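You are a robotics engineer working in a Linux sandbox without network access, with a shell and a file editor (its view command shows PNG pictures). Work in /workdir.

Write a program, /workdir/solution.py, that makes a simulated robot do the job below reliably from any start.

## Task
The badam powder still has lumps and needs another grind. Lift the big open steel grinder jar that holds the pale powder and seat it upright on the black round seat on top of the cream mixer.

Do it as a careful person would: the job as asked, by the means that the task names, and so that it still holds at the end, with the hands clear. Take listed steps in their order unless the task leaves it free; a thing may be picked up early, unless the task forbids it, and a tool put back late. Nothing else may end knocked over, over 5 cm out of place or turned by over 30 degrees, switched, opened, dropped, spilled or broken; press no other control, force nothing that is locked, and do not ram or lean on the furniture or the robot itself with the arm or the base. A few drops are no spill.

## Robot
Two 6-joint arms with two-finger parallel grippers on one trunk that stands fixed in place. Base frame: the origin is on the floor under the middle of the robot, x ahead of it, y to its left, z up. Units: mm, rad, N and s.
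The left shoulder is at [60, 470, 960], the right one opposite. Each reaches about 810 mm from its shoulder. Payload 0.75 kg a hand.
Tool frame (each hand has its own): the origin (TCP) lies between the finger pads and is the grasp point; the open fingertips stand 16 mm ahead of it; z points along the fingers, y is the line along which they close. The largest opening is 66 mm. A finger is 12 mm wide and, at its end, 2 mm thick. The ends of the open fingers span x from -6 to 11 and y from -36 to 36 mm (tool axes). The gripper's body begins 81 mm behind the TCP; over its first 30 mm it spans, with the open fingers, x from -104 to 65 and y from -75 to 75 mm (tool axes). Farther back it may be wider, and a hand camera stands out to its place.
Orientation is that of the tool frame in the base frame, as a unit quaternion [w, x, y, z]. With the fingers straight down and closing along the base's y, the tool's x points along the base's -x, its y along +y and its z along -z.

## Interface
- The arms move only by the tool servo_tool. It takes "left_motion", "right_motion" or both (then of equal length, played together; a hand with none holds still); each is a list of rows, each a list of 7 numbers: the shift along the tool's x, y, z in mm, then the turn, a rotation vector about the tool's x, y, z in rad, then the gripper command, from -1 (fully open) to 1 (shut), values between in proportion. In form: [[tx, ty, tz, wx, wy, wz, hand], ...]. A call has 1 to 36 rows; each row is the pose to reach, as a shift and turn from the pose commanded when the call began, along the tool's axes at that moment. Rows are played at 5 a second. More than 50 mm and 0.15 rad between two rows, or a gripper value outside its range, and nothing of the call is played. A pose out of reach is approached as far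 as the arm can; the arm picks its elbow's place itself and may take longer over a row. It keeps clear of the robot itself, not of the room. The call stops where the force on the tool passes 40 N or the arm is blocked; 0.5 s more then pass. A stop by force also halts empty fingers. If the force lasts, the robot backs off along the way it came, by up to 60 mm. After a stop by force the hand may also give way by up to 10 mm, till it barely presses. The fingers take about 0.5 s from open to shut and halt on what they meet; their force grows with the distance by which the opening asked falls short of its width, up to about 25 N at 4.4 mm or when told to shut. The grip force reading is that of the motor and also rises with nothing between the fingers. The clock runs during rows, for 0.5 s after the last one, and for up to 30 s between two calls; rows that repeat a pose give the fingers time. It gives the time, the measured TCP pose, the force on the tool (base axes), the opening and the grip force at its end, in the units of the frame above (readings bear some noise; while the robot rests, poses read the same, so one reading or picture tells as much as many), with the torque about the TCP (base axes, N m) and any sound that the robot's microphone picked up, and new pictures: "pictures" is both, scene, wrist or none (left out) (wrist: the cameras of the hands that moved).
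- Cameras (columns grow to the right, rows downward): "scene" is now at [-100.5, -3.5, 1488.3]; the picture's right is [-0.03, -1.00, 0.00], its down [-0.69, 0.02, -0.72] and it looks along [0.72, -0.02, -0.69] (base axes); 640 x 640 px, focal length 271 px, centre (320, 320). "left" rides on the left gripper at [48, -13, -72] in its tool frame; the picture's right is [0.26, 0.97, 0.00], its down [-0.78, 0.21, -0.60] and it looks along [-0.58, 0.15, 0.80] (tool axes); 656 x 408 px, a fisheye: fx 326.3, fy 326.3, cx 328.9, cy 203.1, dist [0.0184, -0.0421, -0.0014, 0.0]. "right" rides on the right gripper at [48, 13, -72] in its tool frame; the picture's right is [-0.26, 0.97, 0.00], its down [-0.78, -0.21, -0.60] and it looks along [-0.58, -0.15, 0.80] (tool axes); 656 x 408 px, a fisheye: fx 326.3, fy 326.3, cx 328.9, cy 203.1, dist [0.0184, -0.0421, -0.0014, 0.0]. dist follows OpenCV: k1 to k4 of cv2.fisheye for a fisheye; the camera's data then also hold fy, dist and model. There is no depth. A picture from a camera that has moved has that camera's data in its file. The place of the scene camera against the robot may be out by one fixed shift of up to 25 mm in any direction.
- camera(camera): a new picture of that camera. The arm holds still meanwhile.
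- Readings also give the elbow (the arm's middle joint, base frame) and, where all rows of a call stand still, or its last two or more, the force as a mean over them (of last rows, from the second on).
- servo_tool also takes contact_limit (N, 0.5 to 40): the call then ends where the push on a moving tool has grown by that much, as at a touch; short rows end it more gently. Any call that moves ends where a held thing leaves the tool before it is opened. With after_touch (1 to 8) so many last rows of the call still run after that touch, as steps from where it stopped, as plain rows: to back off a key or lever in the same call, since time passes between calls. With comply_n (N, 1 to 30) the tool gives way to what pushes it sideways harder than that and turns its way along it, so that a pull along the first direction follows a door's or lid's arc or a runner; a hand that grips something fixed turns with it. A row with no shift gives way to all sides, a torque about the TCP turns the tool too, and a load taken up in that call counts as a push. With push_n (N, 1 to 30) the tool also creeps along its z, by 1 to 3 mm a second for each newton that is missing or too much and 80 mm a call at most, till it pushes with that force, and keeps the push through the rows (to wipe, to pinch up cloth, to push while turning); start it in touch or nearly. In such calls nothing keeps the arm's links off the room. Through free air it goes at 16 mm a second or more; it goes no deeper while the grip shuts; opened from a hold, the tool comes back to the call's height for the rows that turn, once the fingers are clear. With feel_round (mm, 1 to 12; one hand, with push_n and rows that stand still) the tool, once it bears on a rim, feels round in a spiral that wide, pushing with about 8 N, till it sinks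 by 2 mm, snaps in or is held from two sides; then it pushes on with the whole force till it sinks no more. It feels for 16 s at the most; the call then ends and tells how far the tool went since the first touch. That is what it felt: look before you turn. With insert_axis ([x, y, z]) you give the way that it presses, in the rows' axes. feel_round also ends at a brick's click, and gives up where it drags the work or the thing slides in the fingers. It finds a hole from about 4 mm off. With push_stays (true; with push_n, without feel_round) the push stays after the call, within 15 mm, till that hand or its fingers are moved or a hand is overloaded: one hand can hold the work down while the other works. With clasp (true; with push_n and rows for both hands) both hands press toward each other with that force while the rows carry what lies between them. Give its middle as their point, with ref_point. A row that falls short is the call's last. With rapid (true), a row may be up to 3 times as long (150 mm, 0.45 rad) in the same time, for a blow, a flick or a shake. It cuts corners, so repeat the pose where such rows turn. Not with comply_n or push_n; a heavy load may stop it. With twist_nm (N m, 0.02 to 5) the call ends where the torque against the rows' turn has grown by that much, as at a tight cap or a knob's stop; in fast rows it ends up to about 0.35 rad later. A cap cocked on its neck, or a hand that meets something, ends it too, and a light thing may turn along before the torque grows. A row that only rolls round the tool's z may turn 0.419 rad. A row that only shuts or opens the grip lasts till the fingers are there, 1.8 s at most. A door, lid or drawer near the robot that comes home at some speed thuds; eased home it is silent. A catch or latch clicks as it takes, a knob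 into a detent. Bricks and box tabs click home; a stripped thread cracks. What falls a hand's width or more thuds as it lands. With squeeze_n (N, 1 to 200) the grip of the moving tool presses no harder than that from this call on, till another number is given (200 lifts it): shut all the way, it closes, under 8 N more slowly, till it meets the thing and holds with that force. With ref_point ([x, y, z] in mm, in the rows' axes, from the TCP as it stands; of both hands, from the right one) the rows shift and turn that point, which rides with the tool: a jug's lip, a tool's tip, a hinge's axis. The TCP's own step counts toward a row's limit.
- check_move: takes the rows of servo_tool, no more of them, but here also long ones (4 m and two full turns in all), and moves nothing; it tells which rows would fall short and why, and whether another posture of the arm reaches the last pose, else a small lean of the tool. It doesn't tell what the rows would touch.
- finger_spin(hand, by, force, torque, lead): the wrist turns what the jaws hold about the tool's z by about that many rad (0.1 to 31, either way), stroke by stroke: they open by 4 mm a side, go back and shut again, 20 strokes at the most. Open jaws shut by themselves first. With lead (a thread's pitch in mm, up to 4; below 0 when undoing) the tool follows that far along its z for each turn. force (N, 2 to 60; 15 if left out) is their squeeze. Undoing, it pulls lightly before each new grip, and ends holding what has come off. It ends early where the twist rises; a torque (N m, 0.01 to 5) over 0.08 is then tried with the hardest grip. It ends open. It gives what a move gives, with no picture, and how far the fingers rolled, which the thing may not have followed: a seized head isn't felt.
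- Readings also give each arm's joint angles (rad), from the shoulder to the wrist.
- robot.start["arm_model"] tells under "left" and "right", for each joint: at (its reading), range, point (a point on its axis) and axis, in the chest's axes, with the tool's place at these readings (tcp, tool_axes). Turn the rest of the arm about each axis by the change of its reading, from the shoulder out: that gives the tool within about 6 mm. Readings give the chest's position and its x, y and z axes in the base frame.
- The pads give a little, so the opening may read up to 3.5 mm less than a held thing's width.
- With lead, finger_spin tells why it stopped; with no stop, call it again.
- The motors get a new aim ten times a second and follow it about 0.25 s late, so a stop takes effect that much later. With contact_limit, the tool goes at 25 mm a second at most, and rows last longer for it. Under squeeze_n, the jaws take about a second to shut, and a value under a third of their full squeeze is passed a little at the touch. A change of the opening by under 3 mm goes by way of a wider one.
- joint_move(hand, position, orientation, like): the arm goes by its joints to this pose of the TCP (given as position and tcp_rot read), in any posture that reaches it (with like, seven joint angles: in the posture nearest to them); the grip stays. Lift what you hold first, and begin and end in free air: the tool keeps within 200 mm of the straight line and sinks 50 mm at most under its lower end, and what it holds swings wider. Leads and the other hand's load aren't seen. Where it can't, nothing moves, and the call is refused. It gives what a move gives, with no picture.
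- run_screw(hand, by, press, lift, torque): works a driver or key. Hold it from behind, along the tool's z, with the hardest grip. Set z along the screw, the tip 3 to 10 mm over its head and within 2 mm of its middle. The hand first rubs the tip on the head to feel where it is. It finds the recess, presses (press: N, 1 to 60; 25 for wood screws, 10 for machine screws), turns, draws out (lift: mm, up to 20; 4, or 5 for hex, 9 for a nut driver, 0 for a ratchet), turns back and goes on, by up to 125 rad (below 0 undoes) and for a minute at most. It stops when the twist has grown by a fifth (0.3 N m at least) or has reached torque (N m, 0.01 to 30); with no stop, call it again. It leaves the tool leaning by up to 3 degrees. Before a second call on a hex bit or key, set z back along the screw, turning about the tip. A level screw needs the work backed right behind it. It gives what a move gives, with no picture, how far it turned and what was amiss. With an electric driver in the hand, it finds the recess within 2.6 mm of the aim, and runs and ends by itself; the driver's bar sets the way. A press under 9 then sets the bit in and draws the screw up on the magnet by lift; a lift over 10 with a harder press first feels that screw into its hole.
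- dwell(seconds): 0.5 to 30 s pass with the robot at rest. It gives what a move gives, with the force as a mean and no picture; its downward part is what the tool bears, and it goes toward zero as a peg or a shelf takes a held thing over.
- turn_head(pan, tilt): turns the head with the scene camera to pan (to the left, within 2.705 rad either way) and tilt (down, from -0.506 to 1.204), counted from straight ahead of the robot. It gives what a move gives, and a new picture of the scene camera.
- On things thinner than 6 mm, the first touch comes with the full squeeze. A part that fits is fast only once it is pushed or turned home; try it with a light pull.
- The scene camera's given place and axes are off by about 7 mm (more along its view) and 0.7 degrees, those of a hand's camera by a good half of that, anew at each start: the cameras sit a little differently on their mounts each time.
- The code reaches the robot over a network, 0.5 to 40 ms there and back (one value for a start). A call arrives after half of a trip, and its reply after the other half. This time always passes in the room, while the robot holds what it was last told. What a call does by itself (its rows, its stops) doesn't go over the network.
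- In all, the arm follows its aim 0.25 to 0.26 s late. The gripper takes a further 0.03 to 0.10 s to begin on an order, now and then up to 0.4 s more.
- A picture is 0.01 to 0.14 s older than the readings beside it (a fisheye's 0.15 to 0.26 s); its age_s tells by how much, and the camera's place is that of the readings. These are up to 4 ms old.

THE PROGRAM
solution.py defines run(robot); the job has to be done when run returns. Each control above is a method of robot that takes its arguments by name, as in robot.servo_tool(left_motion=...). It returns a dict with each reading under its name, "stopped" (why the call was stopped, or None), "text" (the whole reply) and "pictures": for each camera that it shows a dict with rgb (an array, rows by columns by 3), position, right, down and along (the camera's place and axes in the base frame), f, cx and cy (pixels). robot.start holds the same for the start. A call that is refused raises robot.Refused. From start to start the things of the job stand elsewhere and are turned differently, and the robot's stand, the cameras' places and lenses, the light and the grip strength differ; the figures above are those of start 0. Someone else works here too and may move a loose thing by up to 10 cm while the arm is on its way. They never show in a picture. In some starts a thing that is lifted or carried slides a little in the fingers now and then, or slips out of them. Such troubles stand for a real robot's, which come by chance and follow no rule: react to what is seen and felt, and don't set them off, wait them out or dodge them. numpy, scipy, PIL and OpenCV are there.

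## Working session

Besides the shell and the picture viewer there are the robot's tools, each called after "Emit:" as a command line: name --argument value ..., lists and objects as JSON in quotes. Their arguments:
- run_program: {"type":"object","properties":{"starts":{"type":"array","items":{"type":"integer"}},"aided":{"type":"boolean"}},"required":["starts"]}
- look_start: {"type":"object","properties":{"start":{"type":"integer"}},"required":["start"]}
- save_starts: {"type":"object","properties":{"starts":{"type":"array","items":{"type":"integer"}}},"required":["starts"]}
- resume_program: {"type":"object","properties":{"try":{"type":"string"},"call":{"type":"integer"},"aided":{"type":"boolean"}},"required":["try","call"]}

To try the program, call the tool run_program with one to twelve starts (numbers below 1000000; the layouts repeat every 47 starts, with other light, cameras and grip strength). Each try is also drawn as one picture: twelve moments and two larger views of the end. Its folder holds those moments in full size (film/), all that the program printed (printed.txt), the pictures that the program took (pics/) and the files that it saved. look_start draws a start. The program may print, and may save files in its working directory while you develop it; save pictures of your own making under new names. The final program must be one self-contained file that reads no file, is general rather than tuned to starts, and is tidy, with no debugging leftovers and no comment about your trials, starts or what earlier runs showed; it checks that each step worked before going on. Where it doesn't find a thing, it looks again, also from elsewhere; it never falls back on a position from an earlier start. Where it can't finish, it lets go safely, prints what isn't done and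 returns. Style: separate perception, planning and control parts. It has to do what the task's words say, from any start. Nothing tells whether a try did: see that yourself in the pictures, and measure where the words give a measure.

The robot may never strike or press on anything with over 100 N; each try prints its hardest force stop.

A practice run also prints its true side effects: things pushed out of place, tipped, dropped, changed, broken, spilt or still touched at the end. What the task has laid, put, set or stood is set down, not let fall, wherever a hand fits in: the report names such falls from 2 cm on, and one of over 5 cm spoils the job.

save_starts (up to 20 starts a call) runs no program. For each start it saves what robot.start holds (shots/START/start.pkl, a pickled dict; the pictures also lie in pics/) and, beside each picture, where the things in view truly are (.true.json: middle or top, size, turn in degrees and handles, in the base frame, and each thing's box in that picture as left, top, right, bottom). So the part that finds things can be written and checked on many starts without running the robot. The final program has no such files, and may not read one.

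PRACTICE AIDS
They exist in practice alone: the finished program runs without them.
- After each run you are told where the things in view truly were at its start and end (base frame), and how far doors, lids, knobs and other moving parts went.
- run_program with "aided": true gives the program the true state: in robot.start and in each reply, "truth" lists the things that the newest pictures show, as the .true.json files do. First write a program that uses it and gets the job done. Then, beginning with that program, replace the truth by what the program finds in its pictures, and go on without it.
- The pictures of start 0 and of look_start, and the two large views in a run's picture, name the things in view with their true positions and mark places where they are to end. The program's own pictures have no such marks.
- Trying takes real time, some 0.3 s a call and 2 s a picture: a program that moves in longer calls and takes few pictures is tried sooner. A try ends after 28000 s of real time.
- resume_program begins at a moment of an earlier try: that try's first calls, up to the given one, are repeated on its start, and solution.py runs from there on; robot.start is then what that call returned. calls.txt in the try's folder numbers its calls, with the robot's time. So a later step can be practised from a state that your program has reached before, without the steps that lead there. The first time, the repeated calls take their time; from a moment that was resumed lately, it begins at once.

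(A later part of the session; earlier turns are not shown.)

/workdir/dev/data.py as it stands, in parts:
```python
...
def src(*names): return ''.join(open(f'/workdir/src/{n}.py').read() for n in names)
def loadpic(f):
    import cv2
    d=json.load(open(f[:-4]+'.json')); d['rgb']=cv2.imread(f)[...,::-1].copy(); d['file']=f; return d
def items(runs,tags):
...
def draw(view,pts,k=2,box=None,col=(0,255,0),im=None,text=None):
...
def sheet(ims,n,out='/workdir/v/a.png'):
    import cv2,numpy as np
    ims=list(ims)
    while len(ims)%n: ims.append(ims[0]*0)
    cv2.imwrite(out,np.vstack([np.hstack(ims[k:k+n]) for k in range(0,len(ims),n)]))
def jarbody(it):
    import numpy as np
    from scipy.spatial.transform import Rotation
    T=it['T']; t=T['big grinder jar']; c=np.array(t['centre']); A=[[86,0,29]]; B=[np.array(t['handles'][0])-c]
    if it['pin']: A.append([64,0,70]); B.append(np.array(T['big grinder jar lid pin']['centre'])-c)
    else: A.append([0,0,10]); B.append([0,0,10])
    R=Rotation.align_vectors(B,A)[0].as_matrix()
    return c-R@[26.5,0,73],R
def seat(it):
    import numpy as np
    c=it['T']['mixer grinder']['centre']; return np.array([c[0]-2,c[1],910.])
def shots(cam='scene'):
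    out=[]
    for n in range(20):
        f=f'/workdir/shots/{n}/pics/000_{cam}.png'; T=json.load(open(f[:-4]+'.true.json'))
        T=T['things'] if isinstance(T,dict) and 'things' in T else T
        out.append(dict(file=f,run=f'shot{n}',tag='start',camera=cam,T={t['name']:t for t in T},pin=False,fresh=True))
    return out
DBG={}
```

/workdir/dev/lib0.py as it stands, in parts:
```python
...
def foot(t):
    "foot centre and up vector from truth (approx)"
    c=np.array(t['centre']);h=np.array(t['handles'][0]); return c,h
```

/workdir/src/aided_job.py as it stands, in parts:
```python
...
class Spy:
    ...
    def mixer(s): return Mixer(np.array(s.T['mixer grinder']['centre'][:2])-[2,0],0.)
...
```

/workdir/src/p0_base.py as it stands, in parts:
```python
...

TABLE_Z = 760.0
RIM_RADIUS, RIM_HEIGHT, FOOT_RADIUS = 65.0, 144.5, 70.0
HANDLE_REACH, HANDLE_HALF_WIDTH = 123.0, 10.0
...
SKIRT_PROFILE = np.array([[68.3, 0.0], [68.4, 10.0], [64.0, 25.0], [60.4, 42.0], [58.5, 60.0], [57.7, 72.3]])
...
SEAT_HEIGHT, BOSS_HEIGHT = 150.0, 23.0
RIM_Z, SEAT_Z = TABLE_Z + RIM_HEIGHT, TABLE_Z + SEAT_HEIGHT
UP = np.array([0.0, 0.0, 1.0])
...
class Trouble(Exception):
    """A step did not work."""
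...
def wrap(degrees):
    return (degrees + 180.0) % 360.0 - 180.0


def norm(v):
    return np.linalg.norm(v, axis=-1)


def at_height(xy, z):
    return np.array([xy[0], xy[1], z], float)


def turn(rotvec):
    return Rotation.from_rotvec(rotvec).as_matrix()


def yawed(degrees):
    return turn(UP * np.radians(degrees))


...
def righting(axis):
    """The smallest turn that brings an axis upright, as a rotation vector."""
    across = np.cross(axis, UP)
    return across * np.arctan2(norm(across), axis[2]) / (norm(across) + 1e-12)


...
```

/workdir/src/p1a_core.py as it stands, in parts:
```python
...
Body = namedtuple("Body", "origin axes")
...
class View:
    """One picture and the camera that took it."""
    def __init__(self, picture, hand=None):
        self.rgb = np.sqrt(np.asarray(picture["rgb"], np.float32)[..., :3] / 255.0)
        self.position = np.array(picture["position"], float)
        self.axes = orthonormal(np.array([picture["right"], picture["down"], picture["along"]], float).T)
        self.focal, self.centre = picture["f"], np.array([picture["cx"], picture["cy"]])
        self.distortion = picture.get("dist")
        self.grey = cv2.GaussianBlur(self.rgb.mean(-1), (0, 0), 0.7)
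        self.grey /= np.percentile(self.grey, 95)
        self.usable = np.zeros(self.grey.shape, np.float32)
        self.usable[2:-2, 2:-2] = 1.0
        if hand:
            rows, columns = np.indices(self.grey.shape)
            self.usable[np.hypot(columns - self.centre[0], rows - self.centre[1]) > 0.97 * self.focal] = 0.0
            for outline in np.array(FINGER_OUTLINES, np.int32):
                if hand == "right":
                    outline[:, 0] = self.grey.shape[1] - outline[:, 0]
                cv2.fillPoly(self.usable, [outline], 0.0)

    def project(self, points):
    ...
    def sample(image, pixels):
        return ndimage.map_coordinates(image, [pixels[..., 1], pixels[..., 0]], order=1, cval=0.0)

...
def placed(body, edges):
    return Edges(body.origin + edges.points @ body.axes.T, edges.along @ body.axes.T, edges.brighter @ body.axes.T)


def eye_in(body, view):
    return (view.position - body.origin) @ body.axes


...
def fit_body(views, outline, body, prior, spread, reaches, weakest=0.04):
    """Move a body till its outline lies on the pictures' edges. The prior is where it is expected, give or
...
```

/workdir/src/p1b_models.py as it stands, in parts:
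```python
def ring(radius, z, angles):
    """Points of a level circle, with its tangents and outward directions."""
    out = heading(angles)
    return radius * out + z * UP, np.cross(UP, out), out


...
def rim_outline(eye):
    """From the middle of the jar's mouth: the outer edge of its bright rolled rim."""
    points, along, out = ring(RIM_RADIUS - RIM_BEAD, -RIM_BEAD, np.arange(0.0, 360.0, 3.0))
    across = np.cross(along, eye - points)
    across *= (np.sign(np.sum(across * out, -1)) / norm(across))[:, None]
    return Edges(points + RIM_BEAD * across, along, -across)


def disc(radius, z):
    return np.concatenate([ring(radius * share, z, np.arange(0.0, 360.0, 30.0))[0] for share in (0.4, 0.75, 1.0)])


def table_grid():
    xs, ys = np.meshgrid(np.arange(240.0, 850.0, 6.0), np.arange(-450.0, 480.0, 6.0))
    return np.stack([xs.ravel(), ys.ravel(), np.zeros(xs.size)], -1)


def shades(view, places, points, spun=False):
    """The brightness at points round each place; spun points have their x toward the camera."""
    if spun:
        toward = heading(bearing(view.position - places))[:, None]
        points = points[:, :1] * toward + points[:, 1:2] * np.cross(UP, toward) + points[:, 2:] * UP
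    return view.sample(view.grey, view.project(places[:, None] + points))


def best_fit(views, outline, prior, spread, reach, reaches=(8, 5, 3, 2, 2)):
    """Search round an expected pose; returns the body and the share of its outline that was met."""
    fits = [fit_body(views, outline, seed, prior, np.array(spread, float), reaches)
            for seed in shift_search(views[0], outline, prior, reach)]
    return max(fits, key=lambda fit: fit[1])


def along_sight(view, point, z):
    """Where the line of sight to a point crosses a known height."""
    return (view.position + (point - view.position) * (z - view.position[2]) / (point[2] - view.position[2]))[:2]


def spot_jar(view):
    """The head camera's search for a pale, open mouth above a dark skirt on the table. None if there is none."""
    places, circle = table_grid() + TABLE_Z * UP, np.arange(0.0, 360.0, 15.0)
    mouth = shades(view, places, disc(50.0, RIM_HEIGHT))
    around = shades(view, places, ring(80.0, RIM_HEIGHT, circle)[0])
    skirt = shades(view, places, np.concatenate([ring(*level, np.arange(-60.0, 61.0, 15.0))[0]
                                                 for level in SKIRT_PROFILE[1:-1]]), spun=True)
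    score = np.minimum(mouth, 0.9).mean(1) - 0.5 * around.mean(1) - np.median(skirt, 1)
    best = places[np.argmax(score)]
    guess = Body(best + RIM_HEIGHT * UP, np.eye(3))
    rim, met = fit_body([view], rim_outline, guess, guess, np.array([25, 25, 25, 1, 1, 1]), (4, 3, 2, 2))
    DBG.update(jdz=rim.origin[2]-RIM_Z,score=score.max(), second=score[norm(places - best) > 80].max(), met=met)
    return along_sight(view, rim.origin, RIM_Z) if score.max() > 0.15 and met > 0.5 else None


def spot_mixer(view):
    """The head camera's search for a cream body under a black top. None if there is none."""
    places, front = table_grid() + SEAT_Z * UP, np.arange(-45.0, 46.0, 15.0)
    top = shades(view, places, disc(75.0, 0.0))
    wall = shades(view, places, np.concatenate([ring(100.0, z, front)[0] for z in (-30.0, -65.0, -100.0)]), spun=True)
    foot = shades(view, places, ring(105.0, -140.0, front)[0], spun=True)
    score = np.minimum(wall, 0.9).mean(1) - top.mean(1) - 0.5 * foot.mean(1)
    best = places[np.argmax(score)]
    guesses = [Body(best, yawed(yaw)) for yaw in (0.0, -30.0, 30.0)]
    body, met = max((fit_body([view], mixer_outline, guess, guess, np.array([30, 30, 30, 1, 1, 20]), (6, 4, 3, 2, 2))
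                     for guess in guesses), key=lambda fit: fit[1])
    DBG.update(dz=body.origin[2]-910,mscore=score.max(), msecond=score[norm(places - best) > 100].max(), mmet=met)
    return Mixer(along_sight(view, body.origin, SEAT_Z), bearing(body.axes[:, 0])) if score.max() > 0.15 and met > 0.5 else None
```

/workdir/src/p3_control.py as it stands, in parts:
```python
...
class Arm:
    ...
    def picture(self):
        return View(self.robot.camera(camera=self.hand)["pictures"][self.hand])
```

```bash
cd /workdir; python - <<'E'
s=open('/workdir/src/p1b_models.py').read()
s=s[:s.index("def along_sight")]+'''def along_sight(view, point, z):
    """Where the line of sight to a point crosses a known height."""
    return (view.position + (point - view.position) * (z - view.position[2]) / (point[2] - view.position[2]))[:2]


def spot_rim(view):
    """Search the table for a pale, open mouth above a dark skirt."""
    places = table_grid() + TABLE_Z * UP
    skirt = np.concatenate([ring(*level, np.arange(-60.0, 61.0, 15.0))[0] for level in SKIRT_PROFILE[1:-1]])
    score = (np.minimum(shades(view, places, disc(50.0, RIM_HEIGHT)), 0.9).mean(1)
             - 0.5 * shades(view, places, ring(80.0, RIM_HEIGHT, np.arange(0.0, 360.0, 15.0))[0]).mean(1)
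             - np.median(shades(view, places, skirt, spun=True), 1))
    guess = Body(places[np.argmax(score)] + RIM_HEIGHT * UP, np.eye(3))
    rim, met = fit_body([view], rim_outline, guess, guess, (25, 25, 25, 1, 1, 1), (4, 3, 2, 2))
    DBG.update(score=score.max(), met=met)
    if score.max() < 0.3 or met < 0.55:
        raise Trouble("the jar is not in sight")
    return rim


def spot_mixer(view):
    """Search the table for a cream body between a black top and a dark foot."""
    places, front = table_grid() + SEAT_Z * UP, np.arange(-45.0, 46.0, 15.0)
    wall = np.concatenate([ring(100.0, z, front)[0] for z in (-30.0, -65.0, -100.0)])
    score = (np.minimum(shades(view, places, wall, spun=True), 0.9).mean(1)
             - shades(view, places, disc(75.0, 0.0)).mean(1)
             - 0.5 * shades(view, places, ring(105.0, -140.0, front)[0], spun=True).mean(1))
    guesses = [Body(places[np.argmax(score)], yawed(yaw)) for yaw in (0.0, -30.0, 30.0)]
    body, met = max((fit_body([view], mixer_outline, guess, guess, (30, 30, 30, 1, 1, 20), (6, 4, 3, 2, 2))
                     for guess in guesses), key=lambda fit: fit[1])
    DBG.update(mscore=score.max(), mmet=met)
    if score.max() < 0.2 or met < 0.6:
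        raise Trouble("the mixer is not in sight")
    return body


def front_room(view, mixer):
    """How far the red-brown table reaches from the mixer's middle toward the robot."""
    room, aside = np.meshgrid(np.arange(120.0, 420.0, 3.0), np.arange(-330.0, 60.0, 10.0))
    pixels = view.project(mixer.origin - np.stack([room, -aside, np.full(room.shape, SEAT_HEIGHT)], -1))
    wood = np.median(view.sample(view.redness, pixels), 0)
    return room[0, np.argmax(np.cumsum(wood - 0.5 * np.median(wood[:25])))] - TABLE_APRON


def handle_evidence(view, rim):
    """For each heading, how much the picture shows a black bar there with something else to its sides."""
    bar = np.array([[r, 0.0, -7.0] for r in range(80, 116, 6)] + [[116.0, 0.0, z] for z in range(-70, -10, 8)])
    turns = turn(np.radians(np.arange(360.0))[:, None] * UP)
    darkness = np.clip(1.0 - view.redness / np.percentile(view.redness, 85), 0.0, 1.0) * (view.grey < 0.62)
    sides = []
    for aside in (0.0, -22.0, 22.0):
        points = np.einsum("aij,pj->api", turns, bar + [0.0, aside, 0.0])
        sight = eye_in(rim, view) - points
        nearest = points + sight * np.clip(-np.sum((points * sight)[..., :2], -1) / norm(sight[..., :2]) ** 2, 0, 1)[..., None]
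        hidden = (norm(nearest[..., :2]) < RIM_RADIUS) & (nearest[..., 2] < 8.0)
        pixels = view.project(rim.origin + points @ rim.axes.T)
        sides.append((view.sample(darkness, pixels), ~hidden & (view.sample(view.usable, pixels) > 0.5)))
    (on, seen), (left, _), (right, _) = sides
    return ndimage.gaussian_filter1d((seen * (on - 0.5 - 0.25 * (left + right))).mean(1), 2.0, mode="wrap")


def find_rim(view, xy, reach):
    """The jar's rim in a hand's picture, near where it is expected."""
    guess = Body(at_height(xy, RIM_Z), np.eye(3))
    rim, met = best_fit([view], rim_outline, guess, (30, 30, 15, 4, 4, 1), reach)
    DBG.update(met=met)
    return rim
'''
open('/workdir/src/p1b_models.py','w').write(s)
s=open('/workdir/src/p1a_core.py').read()
s=s.replace('''        self.rgb = np.sqrt(np.asarray(picture["rgb"], np.float32)[..., :3] / 255.0)
''','''        self.rgb = np.sqrt(np.asarray(picture["rgb"], np.float32)[..., :3] / 255.0)
        red, green, blue = cv2.split(cv2.GaussianBlur(self.rgb, (0, 0), 1.0))
        self.redness = (red - green) / (red + green + blue + 0.05)
''')
open('/workdir/src/p1a_core.py','w').write(s)
s=open('/workdir/src/p0_base.py').read()
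s=s.replace("TABLE_Z = 760.0\n","TABLE_Z, TABLE_APRON = 760.0, 15.0\n")
open('/workdir/src/p0_base.py','w').write(s)
E
sed -i 's/prior, np.array(spread, float), reaches/prior, spread, reaches/' src/p1b_models.py
cat > dev/c7.py <<'E'
from data import *
exec(src('p0_base','p1a_core','p1b_models'))
np.set_printoptions(precision=1,suppress=True,linewidth=200)
def peaks(e,true):
    b=int(np.argmax(e)); return 'handle err %4.0f best %.2f second %.2f'%(wrap(b-true),e[b],e[abs(wrap(np.arange(360)-b))>30].max())
for it in items(['015','016'],['survey'])+shots():
    v=View(loadpic(it['file']))
    try: m=spot_mixer(v); j=spot_rim(v)
    except Trouble as e: print(it['run'],e,DBG); continue
    o,R=jarbody(it); s=seat(it)
    rel=along_sight(v,j.origin,m.origin[2]+RIM_Z-SEAT_Z)-m.origin[:2]
    print(it['run'],rel-(o-s)[:2],along_sight(v,m.origin,910)-s[:2],'room',front_room(v,m),peaks(handle_evidence(v,j),it['T']['big grinder jar']['yaw']),{k:round(float(x),2) for k,x in DBG.items()})
ims=[]
for it in items(['015','016'],['view','pre']):
    v=View(loadpic(it['file']),it['camera']); o,R=jarbody(it); t0=time.time()
    r=find_rim(v,o[:2],50 if it['tag']=='view' else 60)
    print(it['run'],it['tag'],it['camera'],r.origin-at_height(o,RIM_Z),np.degrees(righting(r.axes[:,2])),round(DBG['met'],2),peaks(handle_evidence(v,r),it['T']['big grinder jar']['yaw']),round(time.time()-t0,1))
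    ims.append(draw(v,v.project(placed(r,rim_outline(eye_in(r,v))).points),k=0.6,text=it['run']+it['tag']))
sheet(ims[:30],5)
E
python dev/c7.py
```

```text
015_start18 [-2.3  1. ] [-22.1  -9.7] room 249.0 handle err   25 best 0.13 second 0.07 {'mscore': 0.35, 'mmet': 1.0, 'score': 0.53, 'met': 0.97}
015_start18 [0.7 0.9] [-22.3  -9.7] room 249.0 handle err   13 best 0.18 second 0.13 {'mscore': 0.34, 'mmet': 0.99, 'score': 0.47, 'met': 0.97}
015_start4 [2.  0.1] [ 0.4 -6.5] room 249.0 handle err   -6 best 0.15 second -0.50 {'mscore': 0.35, 'mmet': 0.98, 'score': 0.5, 'met': 0.91}
016_start1 [ 1. -1.] [  0.6 -11.1] room 252.0 handle err    1 best 0.17 second -0.07 {'mscore': 0.39, 'mmet': 0.99, 'score': 0.52, 'met': 0.98}
016_start1 [ 0.7 -1. ] [  0.2 -10.9] room 252.0 handle err    1 best 0.04 second -0.03 {'mscore': 0.38, 'mmet': 1.0, 'score': 0.52, 'met': 0.97}
016_start14 [-1.7 -0.7] [-18.    4.5] room 249.0 handle err   -4 best 0.05 second -0.04 {'mscore': 0.39, 'mmet': 0.99, 'score': 0.55, 'met': 0.99}
016_start14 [-0.3 -1. ] [-18.    4.5] room 249.0 handle err   -1 best 0.10 second 0.09 {'mscore': 0.39, 'mmet': 0.99, 'score': 0.53, 'met': 0.98}
016_start14 the jar is not in sight {'mscore': np.float32(0.38915431), 'mmet': np.float64(0.9882352941176471), 'score': np.float32(0.19603086), 'met': np.float64(0.23333333333333334)}
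016_start17 [ 0.4 -0.7] [-16.9   3.4] room 252.0 handle err   -1 best 0.18 second -0.04 {'mscore': 0.43, 'mmet': 0.99, 'score': 0.55, 'met': 0.89}
016_start17 [ 0.2 -0.8] [-16.9   3.4] room 252.0 handle err   -1 best 0.21 second -0.00 {'mscore': 0.41, 'mmet': 0.98, 'score': 0.56, 'met': 0.94}
016_start2 [2.2 2.1] [-14.  -11.7] room 252.0 handle err    0 best 0.00 second -0.09 {'mscore': 0.36, 'mmet': 0.91, 'score': 0.57, 'met': 0.92}
016_start3 [-0.2 -0.3] [2.2 6.2] room 252.0 handle err   -4 best 0.05 second -0.12 {'mscore': 0.41, 'mmet': 0.98, 'score': 0.56, 'met': 0.95}
016_start6 [-3.3 -1.9] [15.8  4. ] room 252.0 handle err   -2 best 0.25 second -0.03 {'mscore': 0.4, 'mmet': 0.99, 'score': 0.53, 'met': 0.94}
016_start6 the jar is not in sight {'mscore': np.float32(0.42952037), 'mmet': np.float64(0.8333333333333334), 'score': np.float32(0.22468954), 'met': np.float64(0.36666666666666664)}
016_start8 [-2.6 -6.6] [-1.  -8.4] room 255.0 handle err  -71 best -0.01 second -0.03 {'mscore': 0.42, 'mmet': 1.0, 'score': 0.54, 'met': 0.97}
016_start8 [-2.7 -3.6] [-1.  -8.5] room 255.0 handle err    0 best -0.02 second -0.10 {'mscore': 0.42, 'mmet': 0.98, 'score': 0.54, 'met': 0.97}
016_start9 [-1.4 -3.3] [ -2.6 -19.7] room 255.0 handle err   -3 best 0.27 second -0.03 {'mscore': 0.43, 'mmet': 1.0, 'score': 0.55, 'met': 0.96}
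016_start9 [-3.1 -1.7] [ -2.8 -19.7] room 255.0 handle err   -3 best 0.27 second -0.03 {'mscore': 0.43, 'mmet': 1.0, 'score': 0.54, 'met': 0.88}
shot0 [-1.5 -3.4] [-6.5  8.3] room 249.0 handle err   85 best 0.28 second 0.27 {'mscore': 0.35, 'mmet': 0.98, 'score': 0.47, 'met': 0.72}
shot1 [ 2.2 -2.2] [  0.2 -11. ] room 249.0 handle err   -1 best 0.11 second 0.07 {'mscore': 0.43, 'mmet': 1.0, 'score': 0.49, 'met': 0.74}
shot2 [2.3 1.7] [-14.1 -11.8] room 252.0 handle err  -56 best -0.11 second -0.13 {'mscore': 0.37, 'mmet': 0.91, 'score': 0.57, 'met': 0.91}
shot3 [ 0.7 -2.5] [2.4 6.1] room 252.0 handle err  159 best 0.07 second -0.07 {'mscore': 0.42, 'mmet': 1.0, 'score': 0.47, 'met': 0.77}
shot4 [2.2 0.6] [ 0.7 -6.5] room 249.0 handle err -162 best 0.35 second 0.26 {'mscore': 0.33, 'mmet': 0.98, 'score': 0.41, 'met': 0.82}
shot5 [2.6 0.2] [4.6 0. ] room 249.0 handle err    5 best 0.00 second -0.08 {'mscore': 0.35, 'mmet': 0.91, 'score': 0.5, 'met': 0.98}
shot6 [-2.9 -1.5] [16.  4.] room 252.0 handle err   -3 best 0.14 second 0.09 {'mscore': 0.42, 'mmet': 0.98, 'score': 0.48, 'met': 0.88}
shot7 [ 4.8 -5.2] [-3.4 15.1] room 252.0 handle err  123 best 0.35 second 0.07 {'mscore': 0.41, 'mmet': 1.0, 'score': 0.55, 'met': 0.83}
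shot8 [-3.  -5.5] [-0.4 -8.8] room 255.0 handle err  -71 best -0.03 second -0.06 {'mscore': 0.36, 'mmet': 0.91, 'score': 0.55, 'met': 0.95}
shot9 [-1.6 -3.3] [ -2.8 -19.8] room 255.0 handle err   -4 best 0.30 second -0.04 {'mscore': 0.44, 'mmet': 0.99, 'score': 0.55, 'met': 0.95}
shot10 [1.8 1.8] [  9.9 -13.5] room 249.0 handle err    2 best 0.18 second -0.02 {'mscore': 0.38, 'mmet': 0.91, 'score': 0.54, 'met': 0.96}
shot11 [-1.6  2. ] [-2.5 -7.4] room 252.0 handle err   49 best 0.25 second -0.02 {'mscore': 0.36, 'mmet': 0.98, 'score': 0.56, 'met': 0.91}
shot12 the jar is not in sight {'mscore': np.float32(0.4041791), 'mmet': np.float64(0.9886363636363636), 'score': np.float32(0.26023862), 'met': np.float64(0.65)}
shot13 [ 6.5 -2.6] [-24.9  -9.1] room 252.0 handle err   -5 best 0.24 second -0.04 {'mscore': 0.35, 'mmet': 0.84, 'score': 0.51, 'met': 0.97}
shot14 the jar is not in sight {'mscore': np.float32(0.31950653), 'mmet': np.float64(0.9418604651162791), 'score': np.float32(0.4689113), 'met': np.float64(0.2833333333333333)}
shot15 [6.1 0.9] [ -8.7 -12.1] room 249.0 handle err  -86 best -0.05 second -0.08 {'mscore': 0.36, 'mmet': 0.91, 'score': 0.52, 'met': 0.93}
shot16 [1.2 0.4] [-10.4   4. ] room 249.0 handle err   -2 best 0.10 second -0.04 {'mscore': 0.35, 'mmet': 0.92, 'score': 0.54, 'met': 0.93}
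shot17 [-1.4 -2.9] [-17.    3.5] room 252.0 handle err   -2 best 0.20 second 0.02 {'mscore': 0.42, 'mmet': 0.99, 'score': 0.4, 'met': 0.73}
shot18 [-2.5  1.5] [-22.   -9.8] room 249.0 handle err   27 best 0.11 second 0.09 {'mscore': 0.35, 'mmet': 1.0, 'score': 0.54, 'met': 0.97}
shot19 [0.4 1.2] [-25.  -20.9] room 249.0 handle err    0 best 0.35 second -0.02 {'mscore': 0.35, 'mmet': 0.95, 'score': 0.43, 'met': 0.86}
015_start18 view right [ 1.7  2.  12.7] [-3.  -0.4  0. ] 0.97 handle err    1 best 0.04 second 0.00 0.1
015_start18 pre right [ 7.8 -3.5 11. ] [-2.6 -0.3  0. ] 0.38 handle err   -2 best 0.07 second 0.04 0.1
015_start18 view left [-0.2 -8.4 -1.9] [ 2.5 -2.6  0. ] 0.71 handle err   -4 best 0.16 second 0.00 0.1
015_start18 pre left [-4.3 -2.7  7. ] [ 0.7 -0.1  0. ] 0.76 handle err  -54 best 0.00 second 0.00 0.1
015_start4 view left [  4.7 -10.3   6.6] [ 1.2  1.2 -0. ] 0.99 handle err    3 best 0.03 second 0.00 0.1
015_start4 pre left [ 4.2 -3.1 -0.2] [ 2.4  0.8 -0. ] 0.95 handle err  -49 best 0.00 second 0.00 0.1
016_start1 view left [-15.1 -12.9  13.4] [ 4.5 -2.7  0. ] 0.97 handle err    5 best 0.05 second 0.00 0.1
016_start1 pre left [ 2.7 15.9 -4.6] [ 2.3 -4.2  0. ] 0.82 handle err   30 best 0.08 second 0.00 0.1
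016_start1 view left [-20.2 -10.4  13.6] [ 3.8 -4.1  0. ] 0.9 handle err  109 best 0.00 second -0.00 0.1
016_start1 pre left [0.5 1.7 6.7] [ 4.4 -4.   0. ] 0.9 handle err   25 best 0.03 second 0.00 0.1
016_start14 view right [ 2.9 -6.6  0.4] [ 0.3 -1.3  0. ] 0.97 handle err   -2 best 0.21 second -0.00 0.1
016_start14 pre right [ 2.7 -0.9 -0.8] [ 0.8 -1.5  0. ] 0.75 handle err   -1 best 0.25 second 0.09 0.1
016_start14 view left [-1.4  6.2  0. ] [-0.7 -1.3  0. ] 0.98 handle err    4 best 0.07 second 0.00 0.1
016_start14 pre left [ 7.   3.8 -0.5] [-0.3 -1.7  0. ] 0.82 handle err   39 best 0.05 second 0.03 0.1
016_start17 view right [-6.2 -6.1  0.7] [ 1.  -1.7  0. ] 0.96 handle err    5 best 0.03 second 0.01 0.1
016_start17 pre right [ 2.  -1.4  2.8] [ 0.4 -1.   0. ] 0.72 handle err -171 best 0.08 second 0.00 0.1
016_start17 view left [ 2.3 10.   1.5] [-0.6 -1.4  0. ] 0.92 handle err    2 best 0.09 second -0.00 0.1
016_start17 pre left [1.5 6.7 0.4] [-0.1 -1.3  0. ] 0.87 handle err    3 best 0.23 second 0.03 0.1
016_start2 view left [-6.6 -3.1  0.3] [ 0.1 -0.5  0. ] 1.01 handle err -100 best 0.00 second 0.00 0.1
016_start2 pre left [-2.3  6.9 -3.8] [-0.3 -1.9  0. ] 0.99 handle err  -88 best 0.01 second 0.00 0.1
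016_start3 view left [-1.3 21.3 -5.7] [-3.5  0.2  0. ] 0.97 handle err    4 best 0.12 second -0.05 0.1
016_start3 pre left [-2.6 10.5 -4.3] [-2.5 -0.3  0. ] 0.88 handle err  105 best 0.01 second 0.00 0.1
016_start6 view left [ 11.3 -14.8  14.9] [ 1.1  3.9 -0. ] 0.97 handle err    0 best 0.23 second 0.00 0.1
016_start6 pre left [  1.1 -11.    4.8] [ 0.   2.5 -0. ] 0.61 handle err   -1 best 0.10 second 0.04 0.1
016_start8 view right [-2.2 -7.8 -1.6] [ 1.1 -0.5  0. ] 0.96 handle err  -10 best 0.09 second 0.01 0.1
016_start8 pre right [ 1.8  0.7 -0.1] [ 1.2 -0.8  0. ] 0.58 handle err   -2 best 0.10 second -0.00 0.1
016_start8 view left [ -7.3 -14.8  15. ] [ 2.5 -0.2  0. ] 0.94 handle err    0 best 0.03 second 0.00 0.1
016_start8 pre left [-1.6 -4.7  5.4] [ 1.4 -1.9  0. ] 0.79 handle err  -60 best 0.00 second 0.00 0.1
016_start9 view right [-9.6 -5.5 -3.4] [ 1.3 -2.1  0. ] 1.03 handle err    2 best 0.06 second 0.00 0.1
016_start9 pre right [-1.2 -0.7  0.1] [ 1.  -1.5  0. ] 0.79 handle err  138 best 0.03 second 0.02 0.1
016_start9 view left [ 0.5 12.2 -2.4] [-2. -1.  0.] 0.93 handle err   -1 best 0.27 second -0.00 0.1
016_start9 pre left [ 3.3  5.5 -3.5] [-2.1 -1.2  0. ] 0.95 handle err   64 best 0.05 second 0.04 0.1
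```

View /workdir/v/a.png

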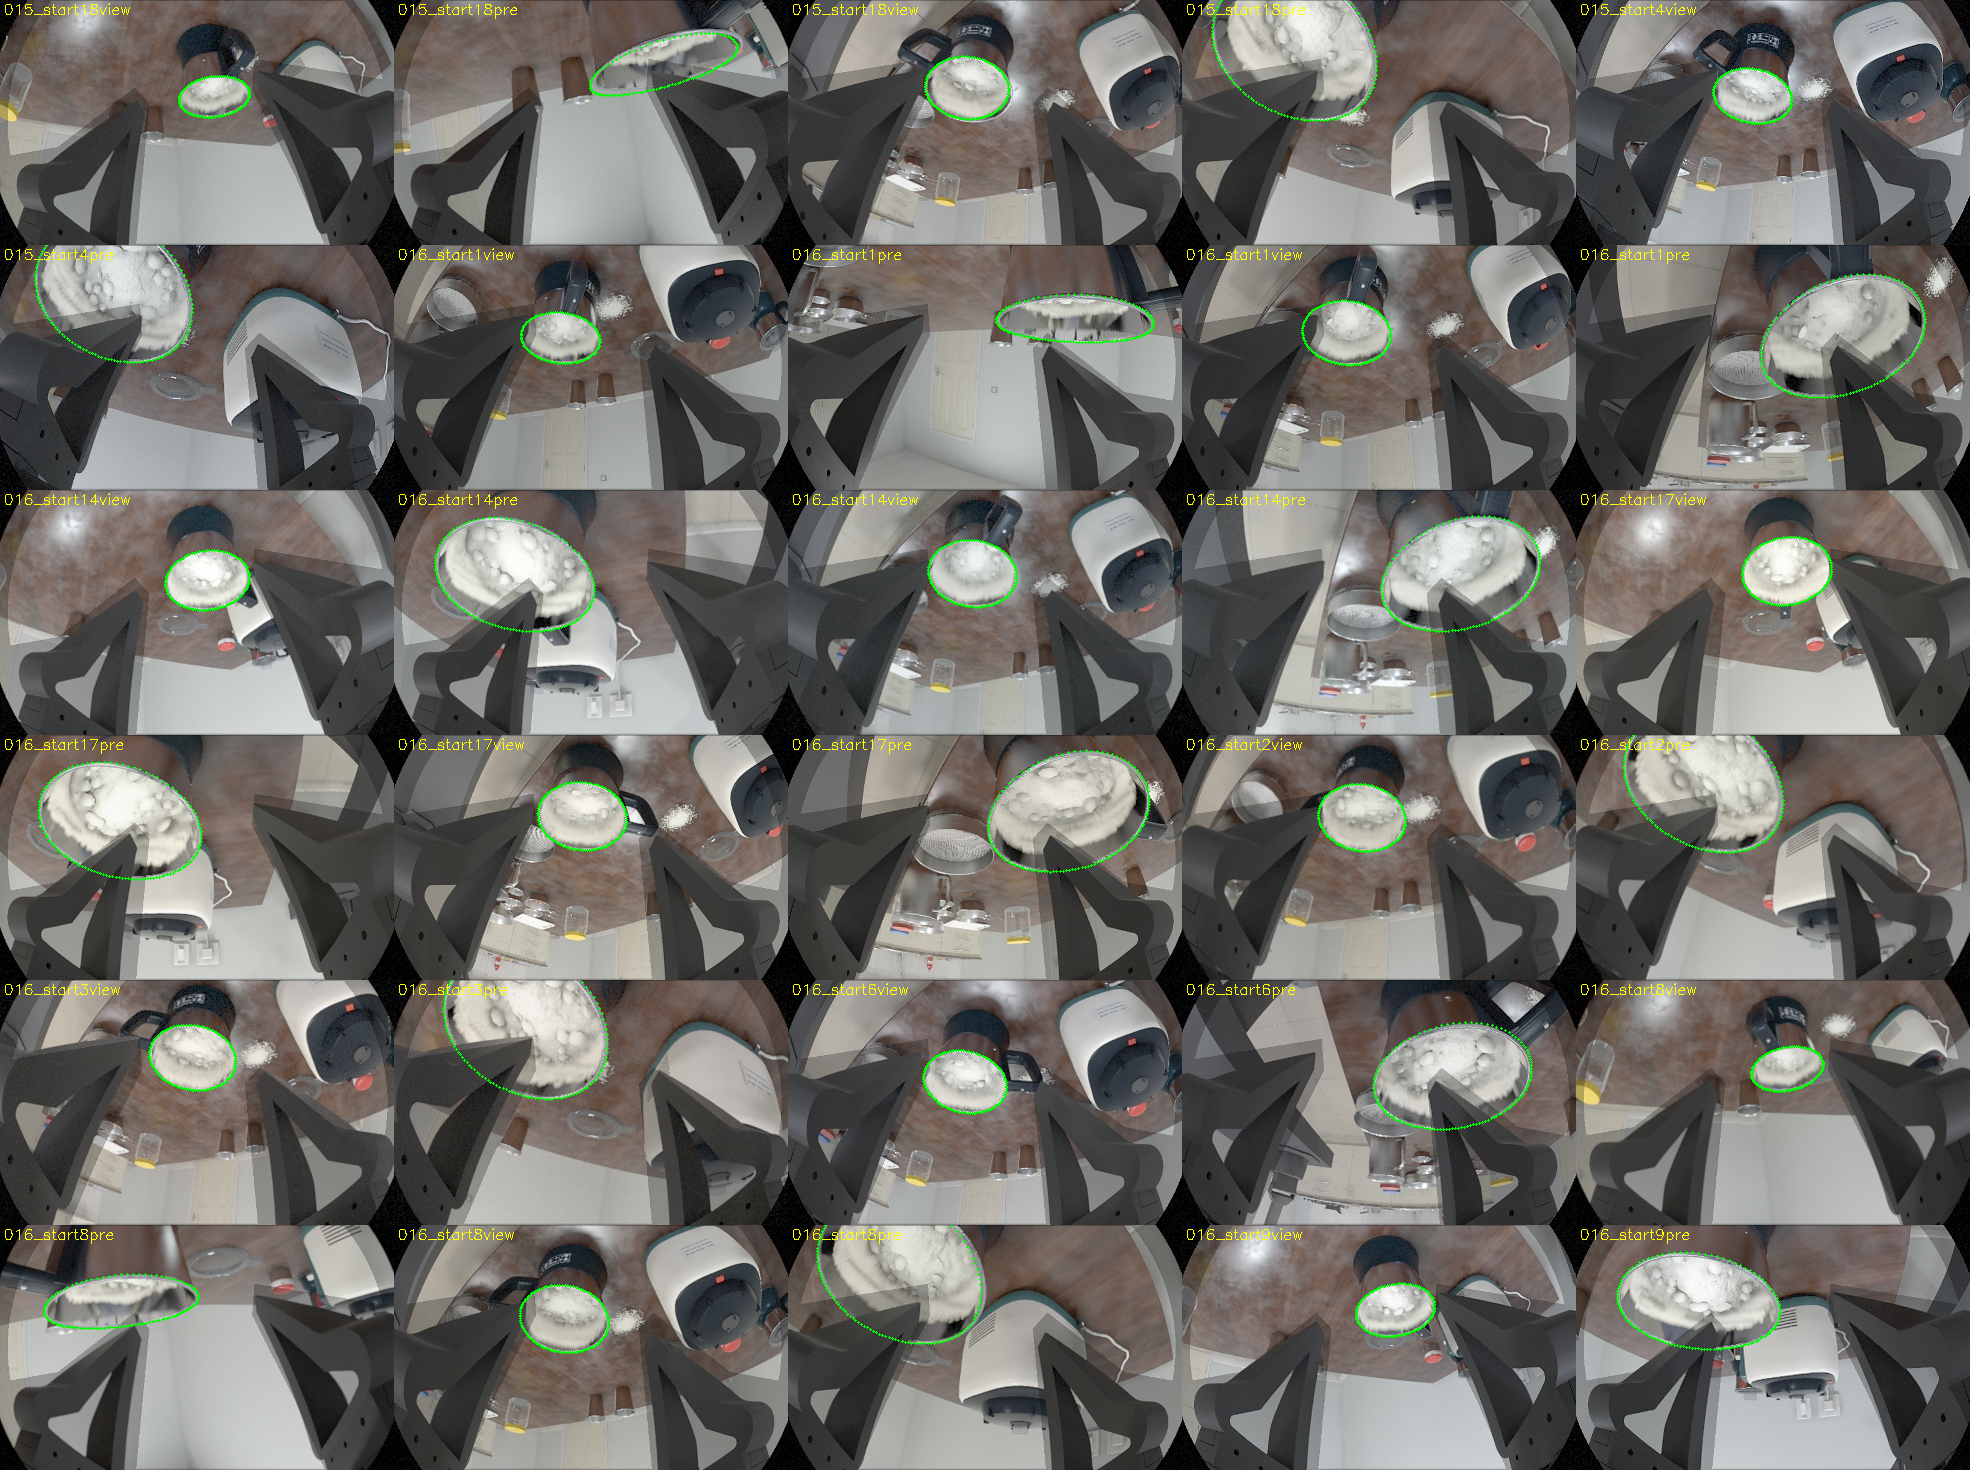

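```bash
cd /workdir; cat > dev/c8.py <<'E'
from data import *
exec(src('p0_base','p1a_core','p1b_models'))
ims=[]
bar = np.array([[r, 0.0, -7.0] for r in range(80, 116, 6)] + [[116.0, 0.0, z] for z in range(-70, -10, 8)])
for it in items(['015_start4','016_start1','016_start8','016_start6','016_start2'],['view','survey']):
    if it['run'] in('016_start14','016_start17'): continue
    sc=it['camera']=='scene'; v=View(loadpic(it['file']),None if sc else it['camera']); o,R=jarbody(it)
    try: r=spot_rim(v) if sc else find_rim(v,o[:2],50)
    except Trouble: continue
    c=v.project(r.origin-30*UP).astype(int); h=60 if sc else 120; c=np.maximum(c,h); box=(c[0]-h,c[1]-h,c[0]+h,c[1]+h)
    pts=v.project(r.origin+bar@R.T@r.axes.T); a=draw(v,pts,k=120/h*1.3,box=box,text=it['run'])
    darkness = np.clip(1.0 - v.redness / np.percentile(v.redness, 85), 0.0, 1.0) * (v.grey < 0.62)
    v.rgb=np.dstack([darkness]*3); ims+=[a,draw(v,pts,k=120/h*1.3,box=box)]
sheet(ims[:30],6)
E
python dev/c8.py
```

```text
(no output)
```

View /workdir/v/a.png

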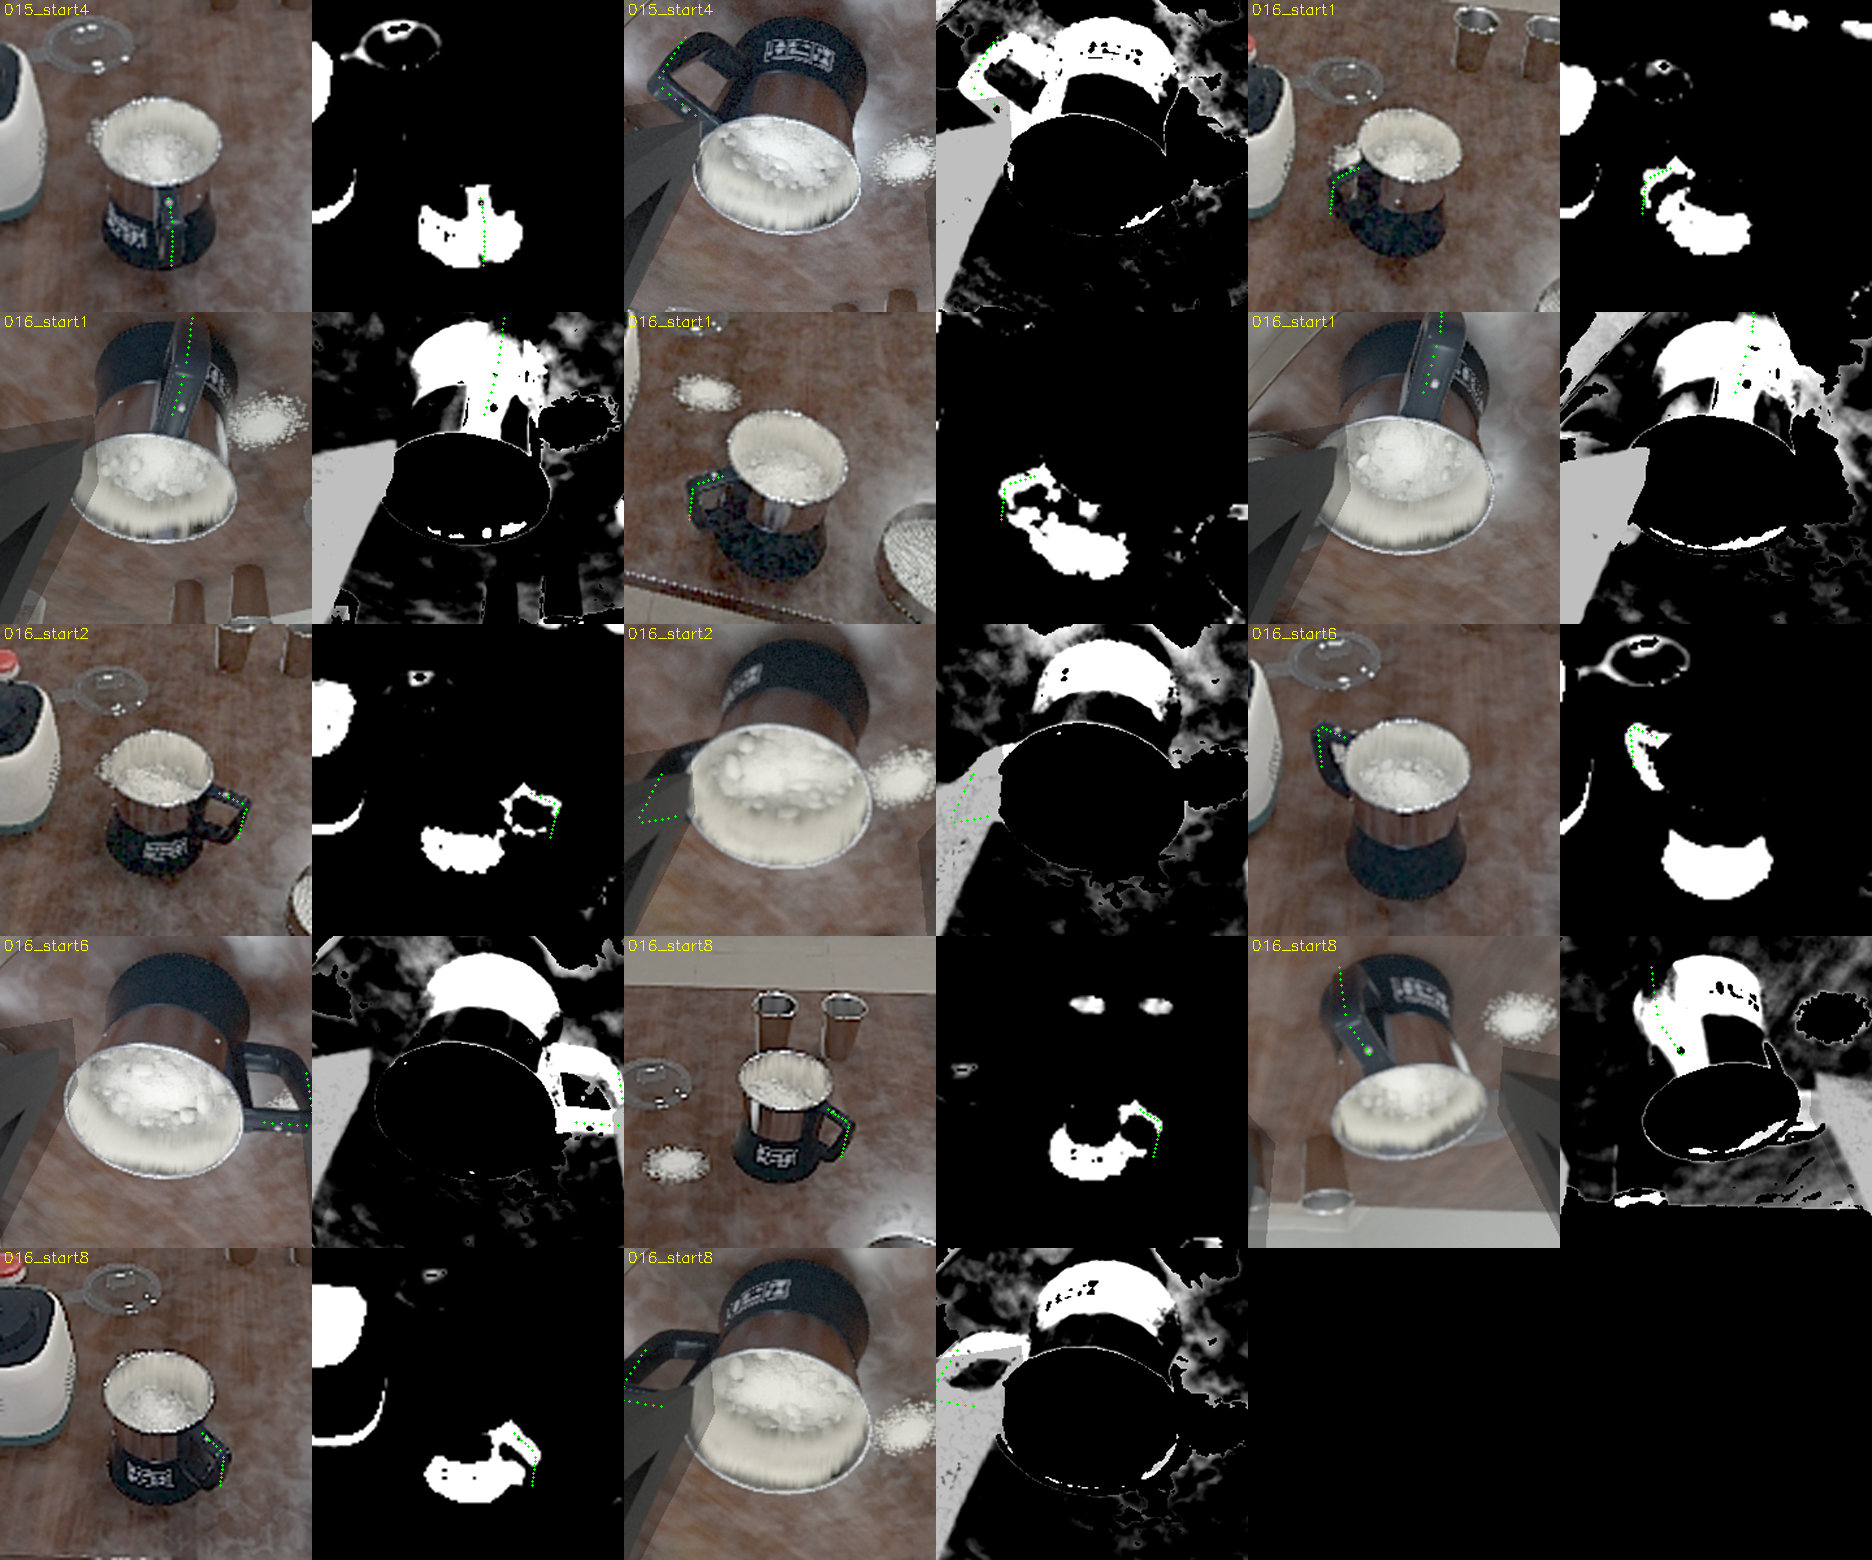

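```bash
cd /workdir; python - <<'E'
s=open('/workdir/src/p1b_models.py').read()
a=s.index("def handle_evidence"); b=s.index("def find_rim")
s=s[:a]+'''def handle_evidence(view, rim):
    """For each heading, how much the picture shows a black handle there. What the jar hides, or what lies
    in front of its dark skirt, tells nothing."""
    bars = np.array([[r, 0.0, -8.0] for r in range(72, 114, 4)]
                    + [[r, 0.0, z] for r in (66.0, 112.0) for z in range(-50, -10, 8)])
    points = np.einsum("aij,pj->api", turn(np.radians(np.arange(360.0))[:, None] * UP), bars)
    sight = eye_in(rim, view) - points

    def crosses_jar(heights):
        crossings = [points + sight * (z - points[..., 2:]) / sight[..., 2:] for z in heights]
        return np.any([(norm(at[..., :2]) < RIM_RADIUS - 2.0) & ((z > points[..., 2]) | (z < -70.0))
                       for z, at in zip(heights, crossings)], 0)

    def look(image, local):
        return view.sample(image, view.project(rim.origin + local @ rim.axes.T))

    wood = np.percentile(look(view.redness, ring(170.0, -RIM_HEIGHT, np.arange(0.0, 360.0, 3.0))[0]), 70)
    black = np.clip(1.3 - 1.3 * look(view.redness, points) / wood, 0.0, 1.0) * (look(view.grey, points) < 0.62)
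    telling = ~crosses_jar(np.arange(0.0, -RIM_HEIGHT, -12.0)) & (look(view.usable, points) > 0.5)
    return ndimage.gaussian_filter1d((telling * (black - 0.5)).mean(1), 2.0, mode="wrap")


'''+s[b:]
open('/workdir/src/p1b_models.py','w').write(s)
E
cat > dev/c9.py <<'E'
from data import *
exec(src('p0_base','p1a_core','p1b_models'))
def peaks(e,true):
    b=int(np.argmax(e)); return '| err %4.0f best %5.2f second %5.2f'%(wrap(b-true),e[b],e[abs(wrap(np.arange(360)-b))>30].max())
for it in items(['015','016'],['survey','view'])+shots():
    sc=it['camera']=='scene'; v=View(loadpic(it['file']),None if sc else it['camera']); o,R=jarbody(it); y=it['T']['big grinder jar']['yaw']
    try: r=spot_rim(v) if sc else find_rim(v,o[:2],50)
    except Trouble: continue
    e=handle_evidence(v,r)
    if sc: es=e; print('\n%-12s %5.0f'%(it['run'],y),peaks(e,y),end='')
    else: print(peaks(e,y),peaks(e+es,y),end='')
E
python dev/c9.py
```

```text
015_start18   -180 | err -112 best  0.14 second  0.00| err   -3 best  0.25 second  0.04 | err   -3 best  0.25 second  0.11
015_start18   -167 | err   75 best  0.08 second  0.07| err   -8 best  0.25 second  0.05 | err   -8 best  0.25 second -0.10
015_start4    -174 | err   18 best  0.01 second  0.00| err   -2 best  0.28 second  0.09 | err   -2 best  0.28 second -0.01
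016_start1     135 | err   -1 best  0.29 second  0.00| err  -19 best  0.06 second  0.03 | err   -1 best  0.29 second -0.13
016_start1     124 | err    3 best  0.31 second  0.07| err   -7 best  0.07 second  0.00 | err    0 best  0.34 second  0.05
016_start14     85 | err   -2 best  0.47 second  0.06| err    0 best  0.35 second  0.13 | err    0 best  0.82 second  0.13
016_start14    114 | err    0 best  0.40 second  0.07| err   -3 best  0.18 second  0.00 | err   -2 best  0.55 second -0.06
016_start17     30 | err   -1 best  0.34 second  0.03| err    5 best  0.27 second  0.15 | err   -1 best  0.59 second  0.15
016_start17     32 | err    2 best  0.36 second  0.16| err    5 best  0.23 second -0.00 | err    3 best  0.56 second  0.14
016_start2    -112 | err    4 best  0.25 second  0.00| err  -95 best  0.09 second  0.00 | err    4 best  0.25 second  0.08
016_start3    -149 | err    4 best  0.20 second  0.01| err   -1 best  0.18 second -0.03 | err   -1 best  0.35 second -0.05
016_start6      58 | err    1 best  0.38 second  0.01| err    4 best  0.33 second  0.02 | err    3 best  0.69 second -0.02
016_start8    -136 | err    2 best  0.27 second  0.00| err -125 best  0.08 second  0.02 | err    2 best  0.28 second  0.02
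016_start8    -139 | err    4 best  0.23 second  0.03| err   -5 best  0.01 second  0.00 | err    4 best  0.23 second -0.09
016_start9      69 | err    1 best  0.38 second  0.08| err    4 best  0.31 second  0.24 | err    2 best  0.68 second  0.18
016_start9      68 | err   -1 best  0.38 second  0.05| err    2 best  0.42 second -0.02 | err    1 best  0.79 second -0.03
shot0          -60 | err   85 best  0.38 second  0.38
shot1          135 | err  173 best  0.38 second  0.29
shot2         -112 | err    0 best  0.12 second  0.01
shot3         -149 | err  164 best  0.36 second  0.16
shot4         -174 | err -159 best  0.38 second  0.33
shot5          -91 | err    1 best  0.30 second  0.10
shot6           58 | err    0 best  0.37 second  0.11
shot7         -150 | err  119 best  0.37 second  0.17
shot8         -136 | err    3 best  0.29 second  0.00
shot9           69 | err    0 best  0.38 second  0.08
shot10         -19 | err    0 best  0.29 second  0.03
shot11         -75 | err   47 best  0.37 second  0.30
shot13        -170 | err  -39 best  0.00 second  0.00
shot15        -123 | err    1 best  0.08 second  0.07
shot16          73 | err   -1 best  0.31 second  0.12
shot17          30 | err   -4 best  0.38 second  0.29
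shot18        -180 | err -113 best  0.17 second  0.01
shot19           7 | err    1 best  0.36 second  0.23
```

```bash
cd /workdir; cat > dev/c8.py <<'E'
from data import *
exec(src('p0_base','p1a_core','p1b_models'))
ims=[]
for it in items(['015','016'],['lifted']):
    if it['camera']!='left': continue
    v=View(loadpic(it['file'])); a=draw(v,[],k=0.6,text=it['run'])
    r,g,b=cv2.split(cv2.GaussianBlur(v.rgb,(0,0),2)); y=((r+g)/2-b)/(r+g+b)
    v.rgb=np.dstack([np.clip(.3+y*20,0,1)*(v.grey>.5)]*3); ims+=[a,draw(v,[],k=.6)]
sheet(ims[:20],4)
E
python dev/c8.py; for r in runs/01[7-9]* runs/02*; do echo $r $(ls $r/pics | grep -c png) $(ls $r | tr '\n' ' '); done
```

```text
runs/017_start3 1 calls.txt film film.png full.txt log.json pics printed.txt solution.py
runs/018_start3 1 calls.txt film film.png full.txt log.json pics printed.txt solution.py
runs/019_start6 1 calls.txt film film.png full.txt log.json pics printed.txt solution.py
runs/020_start14 1 calls.txt film film.png full.txt log.json pics printed.txt solution.py
runs/021_start3 1 calls.txt film film.png full.txt log.json pics printed.txt solution.py
runs/022_start3 1 calls.txt film film.png full.txt log.json pics printed.txt solution.py
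runs/023_start2 1 calls.txt film film.png full.txt log.json pics printed.txt solution.py
runs/024_start9 1 calls.txt film film.png full.txt log.json pics printed.txt solution.py
```

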